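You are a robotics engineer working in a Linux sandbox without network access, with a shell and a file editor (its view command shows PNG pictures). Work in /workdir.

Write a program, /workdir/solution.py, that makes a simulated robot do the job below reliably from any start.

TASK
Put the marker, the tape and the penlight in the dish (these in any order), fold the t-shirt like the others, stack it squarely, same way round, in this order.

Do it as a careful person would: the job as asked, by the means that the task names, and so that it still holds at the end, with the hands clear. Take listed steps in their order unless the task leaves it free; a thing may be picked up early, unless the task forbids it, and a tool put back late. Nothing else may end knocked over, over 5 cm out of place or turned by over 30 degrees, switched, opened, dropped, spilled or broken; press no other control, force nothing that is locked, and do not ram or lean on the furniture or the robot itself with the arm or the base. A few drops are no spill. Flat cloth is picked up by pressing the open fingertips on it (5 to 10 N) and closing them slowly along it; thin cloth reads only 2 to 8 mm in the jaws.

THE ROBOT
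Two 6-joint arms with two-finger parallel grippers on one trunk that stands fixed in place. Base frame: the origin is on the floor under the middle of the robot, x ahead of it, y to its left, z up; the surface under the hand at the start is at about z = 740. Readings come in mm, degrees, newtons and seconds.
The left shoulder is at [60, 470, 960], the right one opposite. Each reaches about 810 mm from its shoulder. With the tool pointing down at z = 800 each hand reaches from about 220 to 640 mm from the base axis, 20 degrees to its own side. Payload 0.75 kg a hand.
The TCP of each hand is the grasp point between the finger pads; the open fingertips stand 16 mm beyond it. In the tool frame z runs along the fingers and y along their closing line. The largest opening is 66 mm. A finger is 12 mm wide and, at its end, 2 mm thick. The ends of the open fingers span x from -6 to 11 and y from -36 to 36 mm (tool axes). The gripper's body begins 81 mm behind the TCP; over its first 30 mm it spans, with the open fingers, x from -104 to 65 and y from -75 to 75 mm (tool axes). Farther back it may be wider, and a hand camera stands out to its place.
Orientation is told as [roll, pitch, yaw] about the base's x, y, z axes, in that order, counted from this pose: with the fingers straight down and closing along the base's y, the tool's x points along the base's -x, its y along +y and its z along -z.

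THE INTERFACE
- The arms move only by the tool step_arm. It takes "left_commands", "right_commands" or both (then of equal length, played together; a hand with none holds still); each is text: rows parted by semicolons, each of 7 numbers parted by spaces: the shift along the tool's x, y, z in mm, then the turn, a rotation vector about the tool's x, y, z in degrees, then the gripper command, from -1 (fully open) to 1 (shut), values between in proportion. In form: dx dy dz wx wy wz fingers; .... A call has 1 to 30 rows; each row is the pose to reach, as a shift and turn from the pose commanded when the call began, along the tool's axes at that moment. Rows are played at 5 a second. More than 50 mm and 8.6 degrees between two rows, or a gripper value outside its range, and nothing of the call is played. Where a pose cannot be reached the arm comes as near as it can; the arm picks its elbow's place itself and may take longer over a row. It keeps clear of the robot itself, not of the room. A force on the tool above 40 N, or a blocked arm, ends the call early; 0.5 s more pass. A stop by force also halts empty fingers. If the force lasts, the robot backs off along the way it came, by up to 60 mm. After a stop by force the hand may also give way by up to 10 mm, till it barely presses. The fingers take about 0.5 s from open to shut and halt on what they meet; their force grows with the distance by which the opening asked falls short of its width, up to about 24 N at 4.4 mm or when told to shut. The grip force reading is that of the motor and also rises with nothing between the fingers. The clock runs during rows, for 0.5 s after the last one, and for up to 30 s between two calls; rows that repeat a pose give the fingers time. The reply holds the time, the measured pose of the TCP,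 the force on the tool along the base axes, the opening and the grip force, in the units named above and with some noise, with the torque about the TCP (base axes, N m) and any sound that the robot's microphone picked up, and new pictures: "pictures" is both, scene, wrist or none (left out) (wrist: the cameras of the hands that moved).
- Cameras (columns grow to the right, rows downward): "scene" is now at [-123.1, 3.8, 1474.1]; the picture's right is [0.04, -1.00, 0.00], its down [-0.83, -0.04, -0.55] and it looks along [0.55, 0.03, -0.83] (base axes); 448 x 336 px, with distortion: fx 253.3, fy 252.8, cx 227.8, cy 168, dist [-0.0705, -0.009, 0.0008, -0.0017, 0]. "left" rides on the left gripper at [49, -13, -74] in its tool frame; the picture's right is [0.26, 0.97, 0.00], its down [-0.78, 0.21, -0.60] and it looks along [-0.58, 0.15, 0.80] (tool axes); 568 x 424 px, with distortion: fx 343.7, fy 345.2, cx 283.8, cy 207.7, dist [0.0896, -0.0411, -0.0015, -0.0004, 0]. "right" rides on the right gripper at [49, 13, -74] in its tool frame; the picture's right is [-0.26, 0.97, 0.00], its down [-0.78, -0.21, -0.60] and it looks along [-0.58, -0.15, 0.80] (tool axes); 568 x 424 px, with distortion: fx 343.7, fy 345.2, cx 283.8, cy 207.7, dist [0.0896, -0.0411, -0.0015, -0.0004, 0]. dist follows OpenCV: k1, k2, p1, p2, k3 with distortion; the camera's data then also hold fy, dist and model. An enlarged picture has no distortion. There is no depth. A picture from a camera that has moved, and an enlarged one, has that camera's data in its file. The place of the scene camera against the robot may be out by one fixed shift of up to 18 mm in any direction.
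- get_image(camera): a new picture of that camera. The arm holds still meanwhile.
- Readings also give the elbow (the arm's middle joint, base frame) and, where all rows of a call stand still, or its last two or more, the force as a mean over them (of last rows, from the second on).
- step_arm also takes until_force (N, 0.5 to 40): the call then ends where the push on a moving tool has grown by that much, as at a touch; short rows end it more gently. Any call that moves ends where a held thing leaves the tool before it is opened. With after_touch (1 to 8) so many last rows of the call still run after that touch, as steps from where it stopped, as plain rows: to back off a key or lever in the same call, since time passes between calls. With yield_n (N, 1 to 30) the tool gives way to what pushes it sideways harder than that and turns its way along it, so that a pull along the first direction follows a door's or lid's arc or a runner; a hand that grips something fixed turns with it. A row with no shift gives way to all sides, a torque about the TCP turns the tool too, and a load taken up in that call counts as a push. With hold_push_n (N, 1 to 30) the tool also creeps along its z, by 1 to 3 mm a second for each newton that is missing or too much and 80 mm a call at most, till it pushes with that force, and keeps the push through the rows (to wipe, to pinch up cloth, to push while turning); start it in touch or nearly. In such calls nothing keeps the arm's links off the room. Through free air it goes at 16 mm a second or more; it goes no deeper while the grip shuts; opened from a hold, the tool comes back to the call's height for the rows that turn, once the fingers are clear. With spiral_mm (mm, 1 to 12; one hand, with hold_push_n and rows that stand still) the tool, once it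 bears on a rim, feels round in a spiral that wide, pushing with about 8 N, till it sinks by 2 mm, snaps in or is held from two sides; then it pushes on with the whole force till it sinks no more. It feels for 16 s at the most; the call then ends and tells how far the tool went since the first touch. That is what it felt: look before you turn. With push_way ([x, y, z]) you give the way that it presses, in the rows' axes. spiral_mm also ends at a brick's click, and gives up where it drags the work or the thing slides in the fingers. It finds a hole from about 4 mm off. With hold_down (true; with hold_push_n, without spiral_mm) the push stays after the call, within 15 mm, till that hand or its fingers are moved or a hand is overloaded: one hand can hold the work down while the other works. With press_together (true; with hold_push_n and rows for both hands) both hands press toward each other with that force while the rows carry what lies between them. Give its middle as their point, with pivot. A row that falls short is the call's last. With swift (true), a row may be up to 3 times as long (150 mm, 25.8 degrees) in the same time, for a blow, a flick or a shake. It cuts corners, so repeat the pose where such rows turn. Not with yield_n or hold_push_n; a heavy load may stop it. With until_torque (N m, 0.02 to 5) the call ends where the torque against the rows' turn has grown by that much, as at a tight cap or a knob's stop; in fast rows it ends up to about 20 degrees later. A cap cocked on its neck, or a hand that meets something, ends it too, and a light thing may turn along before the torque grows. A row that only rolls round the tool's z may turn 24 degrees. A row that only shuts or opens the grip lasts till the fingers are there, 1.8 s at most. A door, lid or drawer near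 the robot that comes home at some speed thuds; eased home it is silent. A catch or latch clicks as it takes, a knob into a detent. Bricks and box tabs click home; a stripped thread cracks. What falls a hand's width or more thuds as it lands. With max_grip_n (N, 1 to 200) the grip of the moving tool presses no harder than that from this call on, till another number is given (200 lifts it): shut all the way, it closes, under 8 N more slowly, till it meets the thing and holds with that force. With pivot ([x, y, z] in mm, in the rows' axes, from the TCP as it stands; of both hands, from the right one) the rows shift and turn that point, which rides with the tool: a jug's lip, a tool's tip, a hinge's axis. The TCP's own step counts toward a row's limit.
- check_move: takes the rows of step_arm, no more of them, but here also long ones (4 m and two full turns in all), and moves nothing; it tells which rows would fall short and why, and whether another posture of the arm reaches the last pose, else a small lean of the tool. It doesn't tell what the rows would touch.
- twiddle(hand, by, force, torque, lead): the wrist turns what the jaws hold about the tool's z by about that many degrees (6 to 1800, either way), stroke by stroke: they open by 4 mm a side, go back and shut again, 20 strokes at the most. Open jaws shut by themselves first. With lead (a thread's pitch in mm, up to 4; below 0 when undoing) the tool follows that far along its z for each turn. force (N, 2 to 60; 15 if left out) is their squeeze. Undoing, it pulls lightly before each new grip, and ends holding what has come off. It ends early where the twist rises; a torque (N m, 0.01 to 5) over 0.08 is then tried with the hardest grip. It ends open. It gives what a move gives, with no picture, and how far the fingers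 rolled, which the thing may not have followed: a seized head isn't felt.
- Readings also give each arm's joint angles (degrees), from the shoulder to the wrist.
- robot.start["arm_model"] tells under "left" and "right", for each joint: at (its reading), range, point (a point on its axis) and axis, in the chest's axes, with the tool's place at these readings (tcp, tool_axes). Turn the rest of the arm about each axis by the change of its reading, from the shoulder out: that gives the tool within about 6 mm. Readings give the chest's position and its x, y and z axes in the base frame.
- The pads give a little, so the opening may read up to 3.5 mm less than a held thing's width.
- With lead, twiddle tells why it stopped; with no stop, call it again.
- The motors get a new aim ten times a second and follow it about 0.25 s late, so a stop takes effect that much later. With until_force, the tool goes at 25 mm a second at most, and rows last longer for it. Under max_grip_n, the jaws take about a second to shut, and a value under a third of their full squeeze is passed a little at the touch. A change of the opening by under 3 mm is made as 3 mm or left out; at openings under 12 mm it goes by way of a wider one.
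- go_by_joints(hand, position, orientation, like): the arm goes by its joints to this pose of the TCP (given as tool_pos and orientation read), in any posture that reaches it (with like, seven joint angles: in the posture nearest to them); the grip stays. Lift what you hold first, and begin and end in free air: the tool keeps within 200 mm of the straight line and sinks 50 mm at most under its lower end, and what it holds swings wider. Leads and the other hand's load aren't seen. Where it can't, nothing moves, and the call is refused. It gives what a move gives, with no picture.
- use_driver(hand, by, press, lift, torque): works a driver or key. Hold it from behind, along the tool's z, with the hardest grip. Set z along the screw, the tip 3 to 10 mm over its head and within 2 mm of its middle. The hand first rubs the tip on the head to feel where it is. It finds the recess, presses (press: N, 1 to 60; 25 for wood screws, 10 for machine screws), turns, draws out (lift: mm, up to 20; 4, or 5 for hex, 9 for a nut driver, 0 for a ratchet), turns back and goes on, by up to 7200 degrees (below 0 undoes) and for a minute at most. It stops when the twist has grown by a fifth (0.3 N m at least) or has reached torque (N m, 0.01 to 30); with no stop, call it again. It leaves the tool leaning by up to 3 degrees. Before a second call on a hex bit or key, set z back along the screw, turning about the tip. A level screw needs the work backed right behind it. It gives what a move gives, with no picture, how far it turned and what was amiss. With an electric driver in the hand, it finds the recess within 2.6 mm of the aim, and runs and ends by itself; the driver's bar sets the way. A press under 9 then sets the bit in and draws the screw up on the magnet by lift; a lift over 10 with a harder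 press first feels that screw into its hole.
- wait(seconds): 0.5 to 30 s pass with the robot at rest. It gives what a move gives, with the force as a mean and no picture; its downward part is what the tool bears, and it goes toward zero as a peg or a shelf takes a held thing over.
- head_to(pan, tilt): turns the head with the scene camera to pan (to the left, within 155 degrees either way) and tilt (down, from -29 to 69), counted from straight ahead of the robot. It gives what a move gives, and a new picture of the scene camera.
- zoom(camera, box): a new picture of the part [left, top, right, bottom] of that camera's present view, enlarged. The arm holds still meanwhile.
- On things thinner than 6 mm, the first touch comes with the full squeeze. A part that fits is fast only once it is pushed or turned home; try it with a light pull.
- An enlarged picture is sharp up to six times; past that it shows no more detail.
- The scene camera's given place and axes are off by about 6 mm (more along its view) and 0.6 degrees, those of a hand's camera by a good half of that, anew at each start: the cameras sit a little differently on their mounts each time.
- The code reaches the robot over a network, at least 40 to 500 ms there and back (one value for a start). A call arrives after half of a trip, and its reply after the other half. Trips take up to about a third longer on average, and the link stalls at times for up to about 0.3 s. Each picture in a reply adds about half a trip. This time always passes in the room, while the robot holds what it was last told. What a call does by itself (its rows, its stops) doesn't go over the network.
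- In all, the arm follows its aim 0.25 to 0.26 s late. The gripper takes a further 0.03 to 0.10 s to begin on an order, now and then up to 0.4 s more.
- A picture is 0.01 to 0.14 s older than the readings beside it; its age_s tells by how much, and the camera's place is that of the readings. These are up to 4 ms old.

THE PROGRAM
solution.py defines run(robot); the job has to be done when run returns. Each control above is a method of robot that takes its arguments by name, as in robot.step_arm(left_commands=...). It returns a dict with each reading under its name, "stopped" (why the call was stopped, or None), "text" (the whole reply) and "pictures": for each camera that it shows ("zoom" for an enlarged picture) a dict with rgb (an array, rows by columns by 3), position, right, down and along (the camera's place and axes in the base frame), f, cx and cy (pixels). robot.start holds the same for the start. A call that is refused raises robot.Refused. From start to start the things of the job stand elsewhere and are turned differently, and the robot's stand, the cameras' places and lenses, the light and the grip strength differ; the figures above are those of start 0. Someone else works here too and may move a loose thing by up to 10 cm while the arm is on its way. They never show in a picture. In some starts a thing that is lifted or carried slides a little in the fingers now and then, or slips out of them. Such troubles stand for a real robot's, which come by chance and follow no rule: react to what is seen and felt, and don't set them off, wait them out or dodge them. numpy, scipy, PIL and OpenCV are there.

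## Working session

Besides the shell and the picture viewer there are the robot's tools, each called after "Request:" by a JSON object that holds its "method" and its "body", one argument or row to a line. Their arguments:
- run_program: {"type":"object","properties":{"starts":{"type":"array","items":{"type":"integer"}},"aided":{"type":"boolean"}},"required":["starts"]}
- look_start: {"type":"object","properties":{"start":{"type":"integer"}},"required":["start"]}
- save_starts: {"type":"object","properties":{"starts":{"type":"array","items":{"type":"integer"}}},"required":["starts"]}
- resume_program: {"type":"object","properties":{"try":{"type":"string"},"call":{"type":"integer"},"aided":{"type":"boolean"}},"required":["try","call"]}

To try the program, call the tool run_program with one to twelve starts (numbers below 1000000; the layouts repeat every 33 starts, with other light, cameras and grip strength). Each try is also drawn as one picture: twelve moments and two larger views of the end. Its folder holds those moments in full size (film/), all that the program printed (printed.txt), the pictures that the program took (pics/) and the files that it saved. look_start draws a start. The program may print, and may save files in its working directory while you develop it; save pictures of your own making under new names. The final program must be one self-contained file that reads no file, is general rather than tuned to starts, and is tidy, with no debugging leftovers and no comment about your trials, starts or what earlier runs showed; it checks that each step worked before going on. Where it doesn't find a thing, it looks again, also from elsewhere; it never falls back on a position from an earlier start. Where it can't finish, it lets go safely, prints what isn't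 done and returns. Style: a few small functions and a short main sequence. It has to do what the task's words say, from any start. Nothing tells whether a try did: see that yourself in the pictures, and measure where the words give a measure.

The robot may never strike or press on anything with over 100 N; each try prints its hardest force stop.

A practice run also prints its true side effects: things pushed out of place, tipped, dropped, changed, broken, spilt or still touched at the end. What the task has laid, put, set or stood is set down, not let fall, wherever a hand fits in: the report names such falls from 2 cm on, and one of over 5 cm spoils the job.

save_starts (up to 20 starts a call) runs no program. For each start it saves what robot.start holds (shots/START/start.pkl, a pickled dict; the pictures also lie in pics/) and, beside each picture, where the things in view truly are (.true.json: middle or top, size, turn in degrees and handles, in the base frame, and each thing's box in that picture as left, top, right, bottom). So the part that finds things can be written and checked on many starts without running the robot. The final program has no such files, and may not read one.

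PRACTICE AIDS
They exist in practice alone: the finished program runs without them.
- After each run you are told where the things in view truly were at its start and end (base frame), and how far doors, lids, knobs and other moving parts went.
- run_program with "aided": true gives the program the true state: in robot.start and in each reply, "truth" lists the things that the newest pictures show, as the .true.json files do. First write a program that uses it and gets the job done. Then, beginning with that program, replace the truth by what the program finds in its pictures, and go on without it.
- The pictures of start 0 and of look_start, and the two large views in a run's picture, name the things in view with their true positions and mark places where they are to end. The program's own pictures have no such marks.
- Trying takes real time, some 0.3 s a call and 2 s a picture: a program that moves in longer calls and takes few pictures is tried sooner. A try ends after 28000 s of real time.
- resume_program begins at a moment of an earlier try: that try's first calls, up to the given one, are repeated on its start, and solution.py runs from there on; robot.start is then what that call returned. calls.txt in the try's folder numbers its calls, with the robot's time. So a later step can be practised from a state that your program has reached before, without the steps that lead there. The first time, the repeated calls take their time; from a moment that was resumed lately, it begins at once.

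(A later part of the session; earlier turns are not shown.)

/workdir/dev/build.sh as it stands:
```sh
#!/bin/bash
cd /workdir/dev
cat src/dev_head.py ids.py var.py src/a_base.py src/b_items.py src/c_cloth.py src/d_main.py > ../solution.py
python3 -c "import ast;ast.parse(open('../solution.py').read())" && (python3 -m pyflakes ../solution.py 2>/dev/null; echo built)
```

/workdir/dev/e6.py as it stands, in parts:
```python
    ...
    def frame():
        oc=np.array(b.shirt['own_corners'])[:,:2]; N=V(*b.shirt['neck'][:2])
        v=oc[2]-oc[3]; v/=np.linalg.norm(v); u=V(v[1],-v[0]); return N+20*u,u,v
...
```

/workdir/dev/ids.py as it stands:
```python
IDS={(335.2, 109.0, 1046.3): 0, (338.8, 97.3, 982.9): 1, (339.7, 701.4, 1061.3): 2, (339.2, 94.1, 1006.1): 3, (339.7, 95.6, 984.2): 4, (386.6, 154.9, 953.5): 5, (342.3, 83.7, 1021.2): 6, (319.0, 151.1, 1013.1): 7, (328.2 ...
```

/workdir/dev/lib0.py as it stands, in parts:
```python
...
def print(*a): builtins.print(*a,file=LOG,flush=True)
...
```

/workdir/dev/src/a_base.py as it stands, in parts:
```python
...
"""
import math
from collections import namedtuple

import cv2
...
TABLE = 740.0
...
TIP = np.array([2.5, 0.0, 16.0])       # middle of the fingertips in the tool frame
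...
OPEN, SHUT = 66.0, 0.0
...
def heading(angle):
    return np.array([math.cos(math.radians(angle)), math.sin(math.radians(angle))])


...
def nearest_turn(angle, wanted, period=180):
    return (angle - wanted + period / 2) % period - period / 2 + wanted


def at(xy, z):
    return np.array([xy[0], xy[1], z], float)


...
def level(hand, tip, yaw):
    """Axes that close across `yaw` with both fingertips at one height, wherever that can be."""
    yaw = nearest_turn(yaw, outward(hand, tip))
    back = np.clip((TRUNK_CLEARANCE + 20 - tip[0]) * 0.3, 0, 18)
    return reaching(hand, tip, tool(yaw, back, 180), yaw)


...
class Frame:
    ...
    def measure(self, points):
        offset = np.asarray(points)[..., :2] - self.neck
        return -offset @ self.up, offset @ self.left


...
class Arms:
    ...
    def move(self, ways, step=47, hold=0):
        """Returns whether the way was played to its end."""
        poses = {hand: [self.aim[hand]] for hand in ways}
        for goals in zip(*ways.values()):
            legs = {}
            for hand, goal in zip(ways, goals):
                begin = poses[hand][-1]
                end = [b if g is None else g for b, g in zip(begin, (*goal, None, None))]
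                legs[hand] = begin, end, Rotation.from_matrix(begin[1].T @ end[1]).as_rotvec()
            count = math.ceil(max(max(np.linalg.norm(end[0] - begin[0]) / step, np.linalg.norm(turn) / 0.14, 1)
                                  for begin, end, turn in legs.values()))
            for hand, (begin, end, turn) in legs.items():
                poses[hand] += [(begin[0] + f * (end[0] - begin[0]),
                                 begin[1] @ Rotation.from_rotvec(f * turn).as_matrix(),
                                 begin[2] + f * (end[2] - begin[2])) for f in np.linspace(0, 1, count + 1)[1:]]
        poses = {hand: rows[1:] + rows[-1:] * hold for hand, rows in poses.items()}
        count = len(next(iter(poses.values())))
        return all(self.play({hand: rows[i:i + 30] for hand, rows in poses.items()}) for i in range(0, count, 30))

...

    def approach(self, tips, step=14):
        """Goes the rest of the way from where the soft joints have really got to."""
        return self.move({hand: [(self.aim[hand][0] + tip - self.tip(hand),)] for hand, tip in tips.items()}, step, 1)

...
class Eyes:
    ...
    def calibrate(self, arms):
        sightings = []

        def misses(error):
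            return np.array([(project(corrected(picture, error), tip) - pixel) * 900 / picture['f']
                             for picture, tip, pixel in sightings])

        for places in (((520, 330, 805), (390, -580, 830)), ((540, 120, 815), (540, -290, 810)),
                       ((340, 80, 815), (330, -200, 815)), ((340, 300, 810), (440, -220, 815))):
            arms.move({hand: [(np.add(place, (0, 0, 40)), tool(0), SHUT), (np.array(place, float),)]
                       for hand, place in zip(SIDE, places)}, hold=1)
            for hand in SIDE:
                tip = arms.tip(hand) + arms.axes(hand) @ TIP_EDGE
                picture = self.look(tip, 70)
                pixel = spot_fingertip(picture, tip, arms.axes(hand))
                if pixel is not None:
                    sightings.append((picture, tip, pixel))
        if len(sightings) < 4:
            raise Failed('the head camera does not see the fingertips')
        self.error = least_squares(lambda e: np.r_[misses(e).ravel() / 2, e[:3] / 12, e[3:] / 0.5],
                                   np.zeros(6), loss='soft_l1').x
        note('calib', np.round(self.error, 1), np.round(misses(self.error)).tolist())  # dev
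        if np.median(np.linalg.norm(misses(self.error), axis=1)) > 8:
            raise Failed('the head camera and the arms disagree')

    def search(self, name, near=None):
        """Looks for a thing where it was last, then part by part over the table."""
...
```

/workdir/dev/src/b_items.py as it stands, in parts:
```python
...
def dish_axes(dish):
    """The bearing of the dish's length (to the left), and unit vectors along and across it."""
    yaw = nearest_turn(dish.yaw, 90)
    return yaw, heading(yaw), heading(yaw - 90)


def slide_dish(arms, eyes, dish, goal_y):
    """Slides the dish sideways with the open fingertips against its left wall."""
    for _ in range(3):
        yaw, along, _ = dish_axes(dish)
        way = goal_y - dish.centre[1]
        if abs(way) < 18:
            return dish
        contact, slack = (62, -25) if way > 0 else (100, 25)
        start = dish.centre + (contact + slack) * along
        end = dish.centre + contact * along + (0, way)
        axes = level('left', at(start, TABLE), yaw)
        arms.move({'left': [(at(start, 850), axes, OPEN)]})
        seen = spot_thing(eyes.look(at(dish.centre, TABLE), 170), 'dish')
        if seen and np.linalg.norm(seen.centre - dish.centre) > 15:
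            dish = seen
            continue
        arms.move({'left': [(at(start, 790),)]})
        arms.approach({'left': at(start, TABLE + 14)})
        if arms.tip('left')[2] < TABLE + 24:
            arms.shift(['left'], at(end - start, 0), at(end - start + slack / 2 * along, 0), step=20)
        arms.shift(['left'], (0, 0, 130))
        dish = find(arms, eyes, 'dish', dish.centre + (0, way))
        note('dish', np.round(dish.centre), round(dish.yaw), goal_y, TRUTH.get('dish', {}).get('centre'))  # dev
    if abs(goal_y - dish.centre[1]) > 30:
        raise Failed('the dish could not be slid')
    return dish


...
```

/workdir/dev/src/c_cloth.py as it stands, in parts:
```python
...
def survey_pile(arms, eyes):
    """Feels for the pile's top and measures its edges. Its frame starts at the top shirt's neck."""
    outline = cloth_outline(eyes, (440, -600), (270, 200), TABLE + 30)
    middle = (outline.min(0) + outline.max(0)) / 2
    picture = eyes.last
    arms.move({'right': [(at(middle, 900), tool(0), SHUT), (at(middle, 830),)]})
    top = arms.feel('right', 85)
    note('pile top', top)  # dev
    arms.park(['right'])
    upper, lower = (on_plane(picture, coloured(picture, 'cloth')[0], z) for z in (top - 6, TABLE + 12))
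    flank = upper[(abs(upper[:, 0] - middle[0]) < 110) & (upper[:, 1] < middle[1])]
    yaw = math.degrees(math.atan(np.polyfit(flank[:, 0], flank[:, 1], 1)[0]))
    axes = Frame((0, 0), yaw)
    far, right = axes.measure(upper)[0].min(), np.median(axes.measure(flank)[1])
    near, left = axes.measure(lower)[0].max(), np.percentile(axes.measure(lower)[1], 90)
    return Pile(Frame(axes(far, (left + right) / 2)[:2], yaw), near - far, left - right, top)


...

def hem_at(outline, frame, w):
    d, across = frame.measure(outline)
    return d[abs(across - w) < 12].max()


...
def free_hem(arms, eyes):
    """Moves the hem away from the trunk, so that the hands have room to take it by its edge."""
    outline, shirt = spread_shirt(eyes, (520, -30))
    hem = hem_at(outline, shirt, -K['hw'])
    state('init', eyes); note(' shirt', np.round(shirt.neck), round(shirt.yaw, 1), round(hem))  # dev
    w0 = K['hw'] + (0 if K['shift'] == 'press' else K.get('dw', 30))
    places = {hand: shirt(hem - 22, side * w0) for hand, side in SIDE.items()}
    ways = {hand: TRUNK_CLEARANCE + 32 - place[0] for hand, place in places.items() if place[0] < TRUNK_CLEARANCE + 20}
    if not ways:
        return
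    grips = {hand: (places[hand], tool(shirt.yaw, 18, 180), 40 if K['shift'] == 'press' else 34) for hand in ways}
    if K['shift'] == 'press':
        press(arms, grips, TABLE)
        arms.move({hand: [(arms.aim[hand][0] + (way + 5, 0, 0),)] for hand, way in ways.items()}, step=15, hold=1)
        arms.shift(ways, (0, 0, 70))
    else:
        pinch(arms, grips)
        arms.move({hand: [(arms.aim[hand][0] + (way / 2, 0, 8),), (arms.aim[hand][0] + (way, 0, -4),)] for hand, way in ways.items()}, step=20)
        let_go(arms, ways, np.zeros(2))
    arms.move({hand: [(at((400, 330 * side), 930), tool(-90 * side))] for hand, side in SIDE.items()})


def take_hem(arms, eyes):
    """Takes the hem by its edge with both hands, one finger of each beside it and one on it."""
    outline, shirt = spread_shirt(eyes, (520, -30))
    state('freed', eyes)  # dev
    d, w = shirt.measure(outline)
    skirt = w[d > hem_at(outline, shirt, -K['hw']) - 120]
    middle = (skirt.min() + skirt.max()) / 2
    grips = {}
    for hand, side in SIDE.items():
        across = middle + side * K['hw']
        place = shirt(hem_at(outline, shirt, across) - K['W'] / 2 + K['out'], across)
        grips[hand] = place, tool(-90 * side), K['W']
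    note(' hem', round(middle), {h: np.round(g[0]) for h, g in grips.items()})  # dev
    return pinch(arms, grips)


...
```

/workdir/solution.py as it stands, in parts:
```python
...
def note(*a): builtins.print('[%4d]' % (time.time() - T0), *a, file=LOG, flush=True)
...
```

```bash
cd /workdir; cut -c1-250 runs/013_start2/log.txt; echo; cut -c1-250 runs/013_start6/log.txt; for s in 7 10 12 20; do echo; grep -E 'STOP|pile|dish|lifted False|done|calib' runs/013_start$s/log.txt | cut -c1-250; done
```

```text
[  11] STOP 7.5 None ['left hand out of reach, approached as far as the arm can: row 7 (row 7: joint 2 at its end (1 is at the shoulder); short by 5.0 mm and 0.0 degrees)'] {'left': array([ 2.,  7., 33.]), 'right': array([-4.,  3., 41.])}
[  29] calib [-8.1 18.3 -4.5 -1.1  0.4 -0.5] [[1.0, 1.0], [1.0, 1.0], [-4.0, 17.0], [32.0, -2.0], [-1.0, -4.0], [-1.0, -0.0], [1.0, -0.0], [-1.0, 1.0]]
[  45] STOP 24.1 stopped in row 13 (right hand): the force on the tool changed by as much as was asked; the commanded pose now lies on the row's line, as far along as the tool got [] {'right': array([ 5., -1., 32.])}
[  45] pile top 777.47530702743
[  50] pile [ 648. -592.] -0.1 [342. 277. 777.]
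[  86] dish [427. 377.] 20 389.7650433699674 [428.0, 374.0, 755.0]
[  91] pick right tape [ 511. -368.] 130 (array([ 509., -369.]), 129) {'centre': [511.0, -370.0, 753.0], 'yaw': -51.0}
[  98]  down [-0.1  0.6  1.4]
[ 104]  lifted True 54.9
[ 132]  set [401.  14.] 199 [ 1.2 -0.5  4.5] 53.9
[ 183] pick left tape [411.  13.] 108 (array([408.,  13.]), 108) {'centre': [408.0, 8.0, 756.0], 'yaw': -73.0}
[ 193]  down [-0.4 -0.4  0.6]
[ 221]  lifted True 54.2
[ 241]  set [471. 389.] 20 [ 0.5 -1.1  2.9] 53.9
[ 257] pick left penlight [604. 351.] 157 (array([603., 351.]), 157) {'centre': [606.0, 350.0, 749.0], 'yaw': 158.0}
[ 265]  down [ 0.5 -0.4 -0.3]
[ 271]  lifted True 29.4
[ 285]  set [418. 331.] 20 [ 4.  -1.7  9.3] 29.1
[ 302] pick right marker [ 389. -338.] 4 (array([ 389., -338.]), 3) {'centre': [390.0, -339.0, 751.0], 'yaw': 3.0}
[ 309]  down [-0.2  0.8 -0.6]
[ 315]  lifted True 16.7
[ 335]  set [401.  14.] 109 [2.  3.  5.2] 16.7
[ 381] pick left marker [406.  18.] 101 (array([403.,  18.]), 101) {'centre': [404.0, 15.0, 755.0], 'yaw': 101.0}
[ 391]  down [-0.7 -0.4 -0.1]
[ 411]  lifted True 16.4
[ 430]  set [414. 414.] 19 [ 0.8 -0.6  2.2] 16.4
[ 444] items done 156.1
[ 466] dish [411. 365.] 9 288.831787109375 [413.0, 362.0, 755.0]
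[ 485] dish [410. 362.] 8 288.831787109375 [411.0, 359.0, 755.0]
[ 505] dish [408. 361.] 7 288.831787109375 [410.0, 358.0, 755.0]
[ 505] FAILED the dish could not be slid

[  22] calib [  0.8  11.  -16.   -0.3   0.1   0.5] [[-0.0, 0.0], [1.0, 1.0], [-1.0, -0.0], [-0.0, 0.0], [-2.0, -3.0], [-0.0, -1.0], [6.0, 3.0], [-0.0, -0.0]]
[  39] STOP 20.7 stopped in row 13 (right hand): the force on the tool changed by as much as was asked; the commanded pose now lies on the row's line, as far along as the tool got [] {'right': array([ 3.,  3., 32.])}
[  39] pile top 776.9812296769362
[  43] pile [ 553. -591.] -0.8 [344. 275. 777.]
[  73] dish [330. 369.] 13 389.6024951654867 [331.0, 368.0, 755.0]
[  83] dish [330. 370.] 14 389.6024951654867 [331.0, 369.0, 755.0]
[  94] dish [330. 370.] 14 389.6024951654867 [331.0, 369.0, 755.0]
[  99] pick right tape [ 481. -343.] 83 (array([ 479., -343.]), 83) {'centre': [479.0, -344.0, 753.0], 'yaw': -97.0}
[ 107]  down [ 0.6 -0.4  0.7]
[ 113]  lifted True 53.4
[ 128]  set [413.   0.] 197 [ 2.3 -0.   5.1] 53.3
[ 153] pick left tape [419.  -0.] 111 (array([415.,  -0.]), 111) {'centre': [415.0, -3.0, 756.0], 'yaw': -70.0}
[ 164]  down [-0.  -0.3 -0.3]
[ 203]  lifted True 53.9
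[ 220]  set [373. 377.] 14 [ 1.  -0.5  2. ] 53.8
[ 237] pick left penlight [440. 260.] 83 (array([440., 260.]), 84) {'centre': [440.0, 259.0, 749.0], 'yaw': -96.0}
[ 245]  down [-0.3 -0.6  0.8]
[ 251]  lifted True 29.3
[ 268]  set [316. 326.] 14 [ 2.4 -0.9  2.1] 29.3
[ 278] pick right marker [ 341. -342.] 10 (array([ 341., -343.]), 10) {'centre': [342.0, -344.0, 751.0], 'yaw': 10.0}
[ 286]  down [-0.1  0.6 -0.4]
[ 292]  lifted True 16.2
[ 311]  set [413.   0.] 107 [0.7 0.3 3.1] 16.2
[ 345] pick left marker [414.  -1.] 112 (array([411.,  -1.]), 111) {'centre': [412.0, -2.0, 755.0], 'yaw': 111.0}
[ 358]  down [-0.2  0.4  0. ]
[ 376]  lifted True 16.6
[ 391]  set [320. 406.] 15 [ 0.6 -0.2  1.4] 16.2
[ 404] items done 145.6
[ 420] dish [315. 353.] 5 275.8667907714844 [315.0, 352.0, 755.0]
[ 436] dish [313. 349.] 3 275.8667907714844 [313.0, 348.0, 755.0]
[ 450] dish [312. 349.] 3 275.8667907714844 [313.0, 348.0, 755.0]
[ 450] FAILED the dish could not be slid

[  14] STOP 8.7 None ['left hand out of reach, approached as far as the arm can: row 7 (row 7: the arm is stretched; short by 4.0 mm and 0.0 degrees)'] {'left': array([-1.,  3., 36.]), 'right': array([-1.,  6., 37.])}
[  33] calib [11.6  6.4  2.9  0.  -0.1  0. ] [[1.0, -1.0], [-1.0, -1.0], [-5.0, 14.0], [1.0, -0.0], [-2.0, -3.0], [2.0, 2.0], [0.0, -0.0], [1.0, 0.0]]
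[  49] STOP 27.6 stopped in row 15 (right hand): the force on the tool changed by as much as was asked; the commanded pose now lies on the row's line, as far along as the tool got [] {'right': array([ 3., -2., 30.])}
[  49] pile top 775.0589033240336
[  55] pile [ 550. -539.] 0.1 [341. 275. 775.]
[  92] dish [309. 421.] 10 442.11902596793226 [309.0, 415.0, 755.0]
[ 109] dish [309. 424.] 10 442.11902596793226 [308.0, 418.0, 755.0]
[ 123] dish [308. 424.] 11 442.11902596793226 [308.0, 418.0, 755.0]
[ 596] items done 198.8
[ 622] dish [305. 430.] 10 375.0651550292969 [304.0, 424.0, 755.0]
[ 639] dish [301. 426.] 8 375.0651550292969 [302.0, 421.0, 755.0]
[ 655] dish [301. 426.] 9 375.0651550292969 [302.0, 421.0, 755.0]
[ 655] FAILED the dish could not be slid

[  27] calib [  6.9  -9.4 -17.1   0.5  -0.5   0.6] [[-1.0, -2.0], [-3.0, 3.0], [-0.0, -0.0], [1.0, -0.0], [-2.0, 1.0], [1.0, -3.0], [4.0, 3.0], [1.0, -1.0]]
[  43] STOP 21.1 stopped in row 14 (right hand): the force on the tool changed by as much as was asked; the commanded pose now lies on the row's line, as far along as the tool got [] {'right': array([ 4.,  3., 31.])}
[  43] pile top 775.6678481340414
[  47] pile [ 553. -589.] 0.4 [340. 274. 776.]
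[  77] dish [292. 362.] 177 391.15327709364874 [291.0, 367.0, 755.0]
[  87] dish [292. 362.] 177 391.15327709364874 [291.0, 367.0, 755.0]
[ 100] dish [292. 364.] 175 391.15327709364874 [291.0, 368.0, 755.0]
[ 409] items done 150.5
[ 417] STOP 154.2 None ["left hand out of reach, approached as far as the arm can: row 1 (row 1: the arm would meet the robot's body; short by 19.0 mm and 0.0 degrees)"] {'left': array([ 3., -3., 51.])}
[ 419] STOP 155.0 None ["left hand out of reach, approached as far as the arm can: row 1 (row 1: the arm would meet the robot's body; short by 12.0 mm and 0.0 degrees)"] {'left': array([ 3., -3., 86.])}
[ 422] dish [292. 362.] 175 305.2117004394531 [292.0, 367.0, 755.0]
[ 426] STOP 158.7 None ["left hand out of reach, approached as far as the arm can: row 1 (row 1: the arm would meet the robot's body; short by 21.0 mm and 0.0 degrees)"] {'left': array([-2.,  1., 51.])}
[ 428] STOP 159.5 None ["left hand out of reach, approached as far as the arm can: row 1 (row 1: the arm would meet the robot's body; short by 12.0 mm and 0.0 degrees)"] {'left': array([-2.,  1., 87.])}
[ 431] dish [292. 362.] 175 305.2117004394531 [292.0, 367.0, 755.0]
[ 435] STOP 163.2 None ["left hand out of reach, approached as far as the arm can: row 1 (row 1: the arm would meet the robot's body; short by 21.0 mm and 0.0 degrees)"] {'left': array([ 1., -1., 50.])}
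[ 436] STOP 164.1 None ["left hand out of reach, approached as far as the arm can: row 1 (row 1: the arm would meet the robot's body; short by 12.0 mm and 0.0 degrees)"] {'left': array([ 1., -1., 86.])}
[ 439] dish [292. 362.] 175 305.2117004394531 [292.0, 367.0, 755.0]
[ 439] FAILED the dish could not be slid

[  27] calib [-5.4  5.7 -4.8 -0.1  0.  -0.4] [[32.0, -29.0], [0.0, 0.0], [-1.0, 0.0], [-0.0, 0.0], [-2.0, 0.0], [1.0, 0.0], [-0.0, 4.0], [-1.0, -2.0]]
[  42] STOP 22.6 stopped in row 13 (right hand): the force on the tool changed by as much as was asked; the commanded pose now lies on the row's line, as far along as the tool got [] {'right': array([ 3.,  3., 32.])}
[  42] pile top 776.7771345737433
[  46] pile [ 602. -541.] -0.6 [346. 275. 777.]
[  77] dish [320. 418.] 172 439.55826921222 [318.0, 414.0, 755.0]
[  88] dish [321. 418.] 172 439.55826921222 [318.0, 414.0, 755.0]
[ 101] dish [320. 420.] 171 439.55826921222 [317.0, 417.0, 755.0]
[ 444] items done 156.5
[ 455] STOP 161.7 None ["left hand out of reach, approached as far as the arm can: row 3 (row 3: the arm would meet the robot's body; short by 10.0 mm and 0.0 degrees)"] {'left': array([ 6., -5., 11.])}
[ 463] dish [327. 422.] 176 368.70074462890625 [325.0, 419.0, 755.0]
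[ 482] dish [335. 415.] 180 368.70074462890625 [332.0, 411.0, 755.0]
[ 499] dish [342. 410.] 3 368.70074462890625 [339.0, 406.0, 755.0]
[ 499] FAILED the dish could not be slid

[  12] STOP 6.9 None ['left hand out of reach, approached as far as the arm can: row 7 (row 7: joint 2 at its end (1 is at the shoulder); short by 6.0 mm and 0.0 degrees)'] {'left': array([-1.,  1., 37.]), 'right': array([-2., -1., 43.])}
[  26] calib [ -5.8 -16.  -12.    0.5   0.    1. ] [[-1.0, -1.0], [-6.0, 1.0], [-2.0, -0.0], [1.0, 1.0], [-3.0, -0.0], [4.0, -2.0], [6.0, 4.0], [3.0, -1.0]]
[  42] STOP 21.1 stopped in row 13 (right hand): the force on the tool changed by as much as was asked; the commanded pose now lies on the row's line, as far along as the tool got [] {'right': array([ 5.,  3., 29.])}
[  42] pile top 774.3629248839976
[  46] pile [ 551. -643.] 0.1 [344. 273. 774.]
[  75] dish [297. 310.] 160 336.6843754937368 [297.0, 312.0, 755.0]
[  86] dish [297. 311.] 160 336.6843754937368 [297.0, 312.0, 755.0]
[  98] dish [297. 312.] 159 336.6843754937368 [297.0, 312.0, 755.0]
[ 407] items done 151.8
[ 415] STOP 155.4 None ["left hand out of reach, approached as far as the arm can: row 1 (row 1: the arm would meet the robot's body; short by 13.0 mm and 0.0 degrees)"] {'left': array([ 0.,  2., 46.])}
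[ 416] STOP 156.2 None ["left hand out of reach, approached as far as the arm can: row 1 (row 1: the arm would meet the robot's body; short by 15.0 mm and 0.0 degrees)"] {'left': array([ 0.,  2., 82.])}
[ 419] dish [297. 308.] 160 285.7093811035156 [297.0, 310.0, 755.0]
[ 425] STOP 159.9 None ["left hand out of reach, approached as far as the arm can: row 1 (row 1: the arm would meet the robot's body; short by 18.0 mm and 0.0 degrees)"] {'left': array([ 0., -4., 47.])}
[ 426] STOP 160.8 None ["left hand out of reach, approached as far as the arm can: row 1 (row 1: the arm would meet the robot's body; short by 13.0 mm and 0.0 degrees)"] {'left': array([-0., -3., 82.])}
[ 429] dish [297. 308.] 160 285.7093811035156 [297.0, 310.0, 755.0]
[ 434] STOP 164.5 None ["left hand out of reach, approached as far as the arm can: row 1 (row 1: the arm would meet the robot's body; short by 13.0 mm and 0.0 degrees)"] {'left': array([-3.,  1., 46.])}
[ 435] STOP 165.3 None ["left hand out of reach, approached as far as the arm can: row 1 (row 1: the arm would meet the robot's body; short by 14.0 mm and 0.0 degrees)"] {'left': array([-3.,  1., 81.])}
[ 438] dish [297. 308.] 160 285.7093811035156 [297.0, 310.0, 755.0]
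[ 444] done 169.2
```

View /workdir/runs/013_start2/film.png

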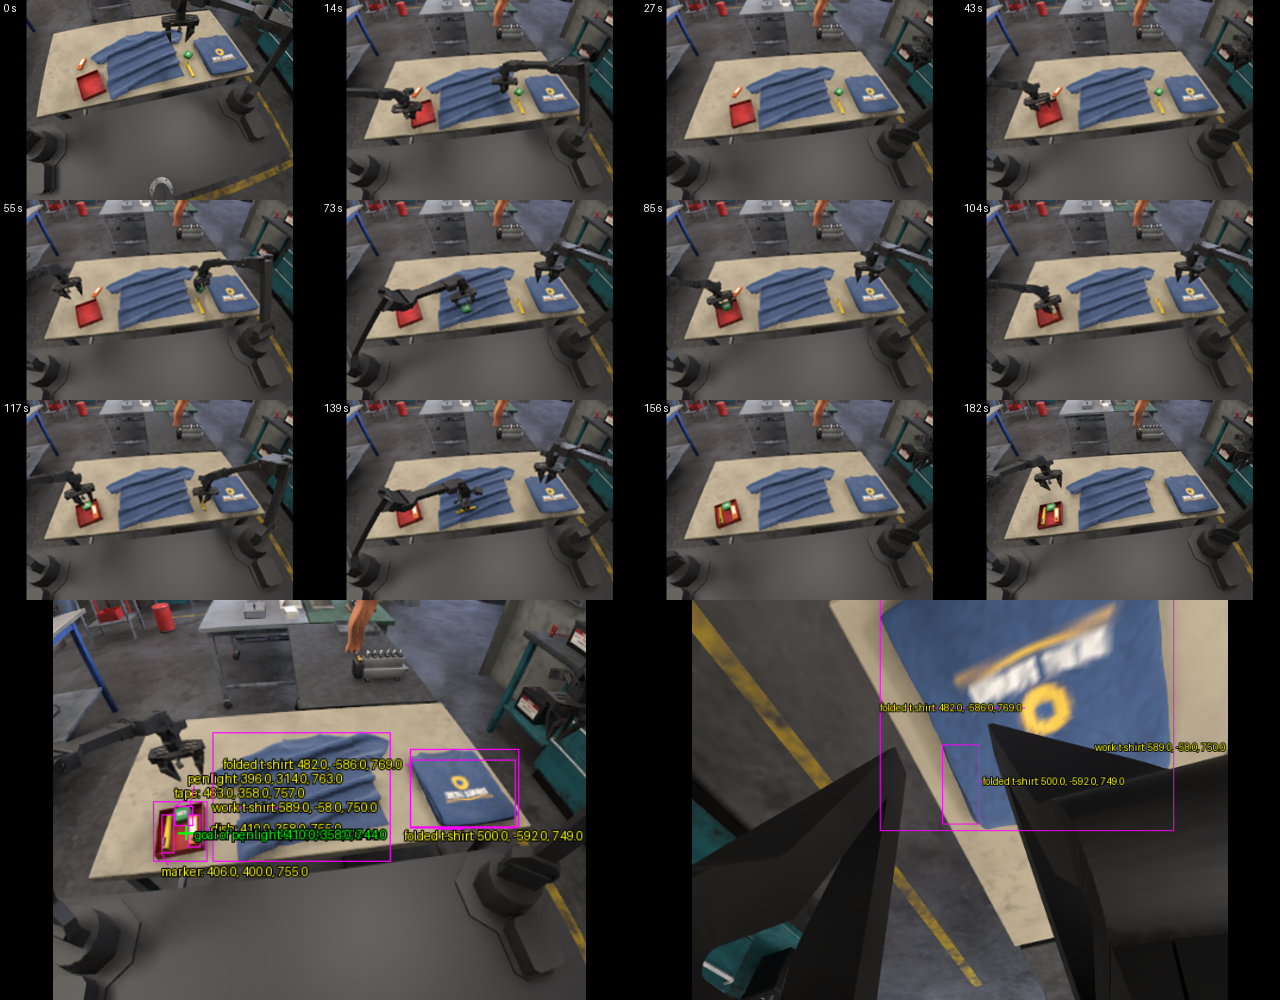

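```bash
cd /workdir/dev/src; grep -vE 'calib|pile' ../../runs/013_start7/log.txt | cut -c1-200 | sed -n 5,45p; python3 - <<'E'
s=open('b_items.py').read()
s=s.replace('''    """The bearing of the dish's length (to the left), and unit vectors along and across it."""
    yaw = nearest_turn(dish.yaw, 90)
    return yaw, heading(yaw), heading(yaw - 90)
''','''    """The bearing of the dish's length, and unit vectors along it and to its left."""
    yaw = nearest_turn(dish.yaw, 0)
    return yaw, heading(yaw), heading(yaw + 90)
''')
s=s.replace("        yaw, along, _ = dish_axes(dish)\n        way","        yaw, _, across = dish_axes(dish)\n        way")
s=s.replace("contact, slack = (62, -25) if way > 0 else (100, 25)","contact, slack = (56, -25) if way > 0 else (80, 25)")
s=s.replace("(contact + slack) * along","(contact + slack) * across").replace("contact * along + (0, way)","contact * across + (0, way)").replace("slack / 2 * along","slack / 2 * across")
s=s.replace("level('left', at(start, TABLE), yaw)","level('left', at(start, TABLE), yaw + 90)")
open('b_items.py','w').write(s)
s=open('a_base.py').read()
s=s.replace("((540, 120, 815), (540, -290, 810))","((510, 140, 815), (540, -290, 810))")
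s=s.replace("import math\n","import math\nimport re\n")
old=s[s.index("        count = len(next(iter(poses.values())))"):s.index("    def approach(self")]
new='''        played = self.play({hand: rows[:30] for hand, rows in poses.items()})
        rest = {hand: rows[played:] for hand, rows in poses.items() if rows[played:]}
        return not self.reply['stopped'] and (not rest or self.move(rest, step + 1e-3))

    def play(self, poses, **options):
        """Sends one call and returns how many of its rows were played: it ends at a row that falls short."""
        commands = {}
        for hand, rows in poses.items():
            tip0, axes0, _ = self.aim[hand]
            commands[hand + '_commands'] = '; '.join(' '.join('%.3f' % value for value in (
                *(axes0.T @ (tip - axes @ TIP - tip0) + TIP),
                *Rotation.from_matrix(axes0.T @ axes).as_rotvec(degrees=True),
                1 - 2 * opening / OPEN)) for tip, axes, opening in rows)
        self.reply = self.robot.step_arm(**commands, **options)
        short = re.search(r'out of reach\\D*(\\d+)', self.reply['text'])
        played = int(short[1]) if short else len(rows)
        if self.reply['stopped'] or short: note('STOP', self.reply['t'], self.reply['stopped'], len(rows), [l[:250] for l in self.reply['text'].split('\\n') if 'out of reach' in l], {h: (np.round(poses[h][played - 1][0]), np.round(self.tip(h) - poses[h][played - 1][0])) for h in poses})  # dev
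        for hand, rows in poses.items():
            tip, axes, opening = rows[played - 1]
            if self.reply['stopped'] or (short and np.linalg.norm(self.tip(hand) - tip) > 12):
                tip, axes = self.tip(hand), self.axes(hand)
            self.aim[hand] = tip, axes, opening
        return played

'''
s=s.replace(old,new)
open('a_base.py','w').write(s)
s=open('c_cloth.py').read()
s=s.replace("for z in (top - 6, TABLE + 12))","for z in (top - 6, (top + TABLE) / 2 + 2))").replace("far, right = axes.measure(upper)[0].min(),","far, right = axes.measure(lower)[0].min(),")
open('c_cloth.py','w').write(s)
E
cd ..; cat > var.py <<'E'
VAR={'all':dict(quick=1),
 0:dict(quick=0), 1:dict(shift='pinch',arc=25,fix='pinch'), 5:dict(hw=205,arc=25,fix='wipe'), 8:dict(shift='pinch',W=36,out=6,arc=10,fix='edge'),
 9:dict(hw=205,land=66,arc=45,turn_d=160,fix='pinch'), 10:dict(W=52,land=84,arc=65,fix='wipe',quick=0), 11:dict(shift='pinch',hw=165,dw=45,arc=25,turn_d=160,skew=15,fix='edge'),
 2:dict(arc=25,fix='edge',quick=0), 3:dict(hw=205,W=36,out=6,land=66,arc=45,fix='wipe'), 12:dict(apex=0,run=20,arc=10,fix='pinch',quick=0), 7:dict(hw=220,endz=30,arc=35,turn_d=170,fix='edge'), 20:dict(hw=205,shift='pinch',dw=-40,lean=-15,arc=35,skew=15,fix='wipe')}
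E
./build.sh; cat > mock.py <<'E'
import os,sys,pickle,numpy as np
os.makedirs('/tmp/mock',exist_ok=True); os.chdir('/tmp/mock')
src=open('/workdir/solution.py').read(); G={}; exec(src,G)
from scipy.spatial.transform import Rotation as Rot
import inspect
R11='/workdir/runs/011_start0/'; D=pickle.load(open('/workdir/runs/012_start6/data.pkl','rb'))
class M:
    Refused=Exception
    def __init__(s,sid):
        s.start=pickle.load(open(f'/workdir/shots/{sid}/start.pkl','rb')); s.s=dict(s.start,stopped=None,text=''); s.n=0
    def head_to(s,**k): return {'pictures':{'scene':D['scene']}}
    def step_arm(s,until_force=None,**k):
        s.s=dict(s.s); s.n+=1
        for key,t in k.items():
            h=key[:-9]; rows=np.array([[float(x) for x in r.split()] for r in t.split(';')]); assert len(rows)<=30
            a=np.vstack([np.zeros(7),rows]); assert np.linalg.norm(np.diff(a[:,:3],axis=0),axis=1).max()<=50,rows
            r=Rot.from_rotvec(a[:,3:6],degrees=True); assert np.degrees((r[:-1].inv()*r[1:]).magnitude()).max()<8.6
            R=Rot.from_euler('xyz',s.s[h+'_orientation'],degrees=True).as_matrix()@G['DOWN']
            p=np.array(s.s[h+'_tool_pos'])+R@rows[-1,:3]
            if until_force: p[2]=793
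            s.s[h+'_tool_pos']=p.tolist(); s.s[h+'_orientation']=Rot.from_matrix(R@r[-1].as_matrix()@G['DOWN']).as_euler('xyz',degrees=True).tolist(); s.s[h+'_width']=max(3,(1-rows[-1,6])*33)
            s.s['t']+=len(rows)/5/len(k)+.3
        return s.s
    def zoom(s,camera,box):
        st=[f.function for f in inspect.stack()]; assert box[2]>box[0] and box[3]>box[1],box
        for f,p in (('survey_pile',D['R']),('free_hem',D['M']),('take_hem',D['M']),('fold_hem','02_up2'),('fold_left_side','04_half'),('draw_to_pile','05_flap'),('turn_onto_pile','07_dragged'),('pile_state','08_end'),('square_corners','08_end')):
            if f in st: return {'pictures':{'zoom':pickle.load(open(R11+p+'.pkl','rb')) if isinstance(p,str) else p}}
        return {'pictures':{'zoom':D['M']}}
G['Eyes'].calibrate=lambda *a:None
G['find']=lambda a,e,n,near=None:G['Thing'](np.array([300.,400]),0); G['slide_dish']=lambda a,e,d,y:d; G['put_in_dish']=lambda a,e,n,t,d,r:d; G['pick']=lambda *a:False
for sid in map(int,sys.argv[1:]):
    m=M(sid); G['run'](m); print(sid,m.n,m.s['t'])
E
python3 mock.py 0 1 5; grep -v press /tmp/mock/log.txt | head -40
```

```text
[ 123] dish [308. 424.] 11 442.11902596793226 [308.0, 418.0, 755.0]
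[ 129] pick right tape [ 452. -320.] 98 (array([ 450., -319.]), 98) {'centre': [453.0, -322.0, 753.0], 'yaw': -82.0}
[ 135]  down [-1.  -1.6  1.1]
[ 141]  lifted True 53.8
[ 163]  set [419.   0.] 197 [2.9 1.9 5.1] 53.8
[ 241] pick left tape [432.   2.] 111 (array([429.,   2.]), 110) {'centre': [427.0, -2.0, 756.0], 'yaw': -71.0}
[ 251]  down [-1.3  2.4  2.2]
[ 269]  lifted True 53.3
[ 287]  set [355. 430.] 10 [2.2 0.4 4.1] 53.3
[ 304] pick left penlight [487. 434.] 97 (array([486., 433.]), 97) {'centre': [487.0, 429.0, 749.0], 'yaw': 98.0}
[ 309]  down [ 0.2 -1.5  0.3]
[ 317]  lifted True 29.4
[ 338]  set [293. 381.] 11 [ 4.1 -4.1  6.4] 29.2
[ 360] pick right marker [ 273. -333.] 179 (array([ 273., -333.]), 178) {'centre': [269.0, -334.0, 751.0], 'yaw': -2.0}
[ 367]  down [-0.1  0.  -0.5]
[ 375]  lifted True 16.2
[ 399]  set [419.   0.] 107 [1.3 1.8 2.4] 16.2
[ 465] pick left marker [423.  -4.] 105 (array([419.,  -4.]), 105) {'centre': [422.0, -6.0, 755.0], 'yaw': 105.0}
[ 493]  down [-0.9 -0.4  3.6]
[ 549]  lifted True 16.6
[ 578]  set [303. 464.] 10 [1.4 0.1 3.7] 16.6
[ 596] items done 198.8
[ 622] dish [305. 430.] 10 375.0651550292969 [304.0, 424.0, 755.0]
[ 639] dish [301. 426.] 8 375.0651550292969 [302.0, 421.0, 755.0]
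[ 655] dish [301. 426.] 9 375.0651550292969 [302.0, 421.0, 755.0]
[ 655] FAILED the dish could not be slid
built
0 78 110.30000000000007
1 78 110.90000000000006
5 66 103.90000000000003
[   0] pile top 777.0000068796086
[   0] pile [ 571. -613.] -1.5 [364. 284. 777.]
[   0] items done 11.3
[   0] init {}
[   0]  shirt [753. -69.] 8.5 423
[   0] freed {}
[   0]  hem 56 {'left': array([238.,  98., 740.]), 'right': array([ 268., -271.,  740.])}
[   0]  pinch {'left': 3, 'right': 3} t 22.1
[   0]  neck [589. -61.] -12 465 None
[   0] up {}
[   0] rawover {}
[   0] half {}
[   0]  shirt [589. -51.] 2.0
[   0]  pinch {'left': 3} t 44.20000000000002
[   0] flap {}
[   0]  fold at [128, 131, 129]
[   0]  pinch {'right': 3} t 61.10000000000002
[   0]  drawn [ 534. -273.] 50 64 None
[   0]  drawn [ 534. -273.] 50 64 None
[   0]  drawn [ 534. -273.] 50 64 None
[   0] dragged {}
[   0]  fold at [90, 94, -267]
[   0]  pinch {'right': 3} t 78.50000000000004
[   0] end {}
[   0]  pinch {'right': 3} t 94.10000000000005
[   0]  pinch {'right': 3} t 104.10000000000007
[   0] end2 {}
[   0] done 110.30000000000007
[   0] pile top 777.0000186933748
[   0] pile [ 571. -613.] -1.5 [364. 284. 777.]
[   0] items done 11.5
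[   0] init {}
[   0]  shirt [753. -69.] 8.5 423
[   0] freed {}
[   0]  hem 56 {'left': array([238.,  98., 740.]), 'right': array([ 268., -271.,  740.])}
[   0]  pinch {'left': 3, 'right': 3} t 22.3
[   0]  neck [589. -61.] -12 465 None
[   0] up {}
[   0] rawover {}
[   0] half {}
```

```bash
cd /workdir/dev/src; python3 - <<'E'
s=open('c_cloth.py').read()
s=s.replace('''def hem_at(outline, frame, w):''','''def hem_middle(outline, frame):
    """(d, w) of the hem's middle; the trunk may hide one corner, so d is that of the lower one."""
    d, w = frame.measure(outline)
    corners = [np.argmax(d + w), np.argmax(d - w)]
    return d[corners].max(), w[corners].mean()


def hem_at(outline, frame, w):''')
s=s.replace("    hem = hem_at(outline, shirt, -K['hw'])\n","    hem, middle = hem_middle(outline, shirt)\n").replace("round(shirt.yaw, 1), round(hem))","round(shirt.yaw, 1), round(hem), round(middle))")
s=s.replace("shirt(hem - 22, side * w0)","shirt(hem - 20, middle + side * w0)")
s=s.replace('''    d, w = shirt.measure(outline)
    skirt = w[d > hem_at(outline, shirt, -K['hw']) - 120]
    middle = (skirt.min() + skirt.max()) / 2
''','''    _, middle = hem_middle(outline, shirt)
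''')
open('c_cloth.py','w').write(s)
E
cd ..; sed -i "s/5:dict(hw=205/5:dict(hw=200/; s/7:dict(hw=220/7:dict(hw=212/; s/8:dict(shift='pinch',/8:dict(shift='pinch',hw=175,/; s/1:dict(shift='pinch',arc/1:dict(shift='pinch',hw=175,arc/" var.py; ./build.sh; python3 mock.py 0; grep -v press /tmp/mock/log.txt | head -9
```

```text
built
0 86 123.50000000000009
[   0] pile top 777.0000068796086
[   0] pile [ 571. -613.] -1.5 [364. 284. 777.]
[   0] items done 11.3
[   0] init {}
[   0]  shirt [753. -69.] 8.5 523 82
[   0] freed {}
[   0]  hem 82 {'left': array([237., 124., 740.]), 'right': array([ 266., -246.,  740.])}
[   0]  pinch {'left': 3, 'right': 3} t 35.30000000000001
[   0]  neck [589. -61.] -12 465 None
```

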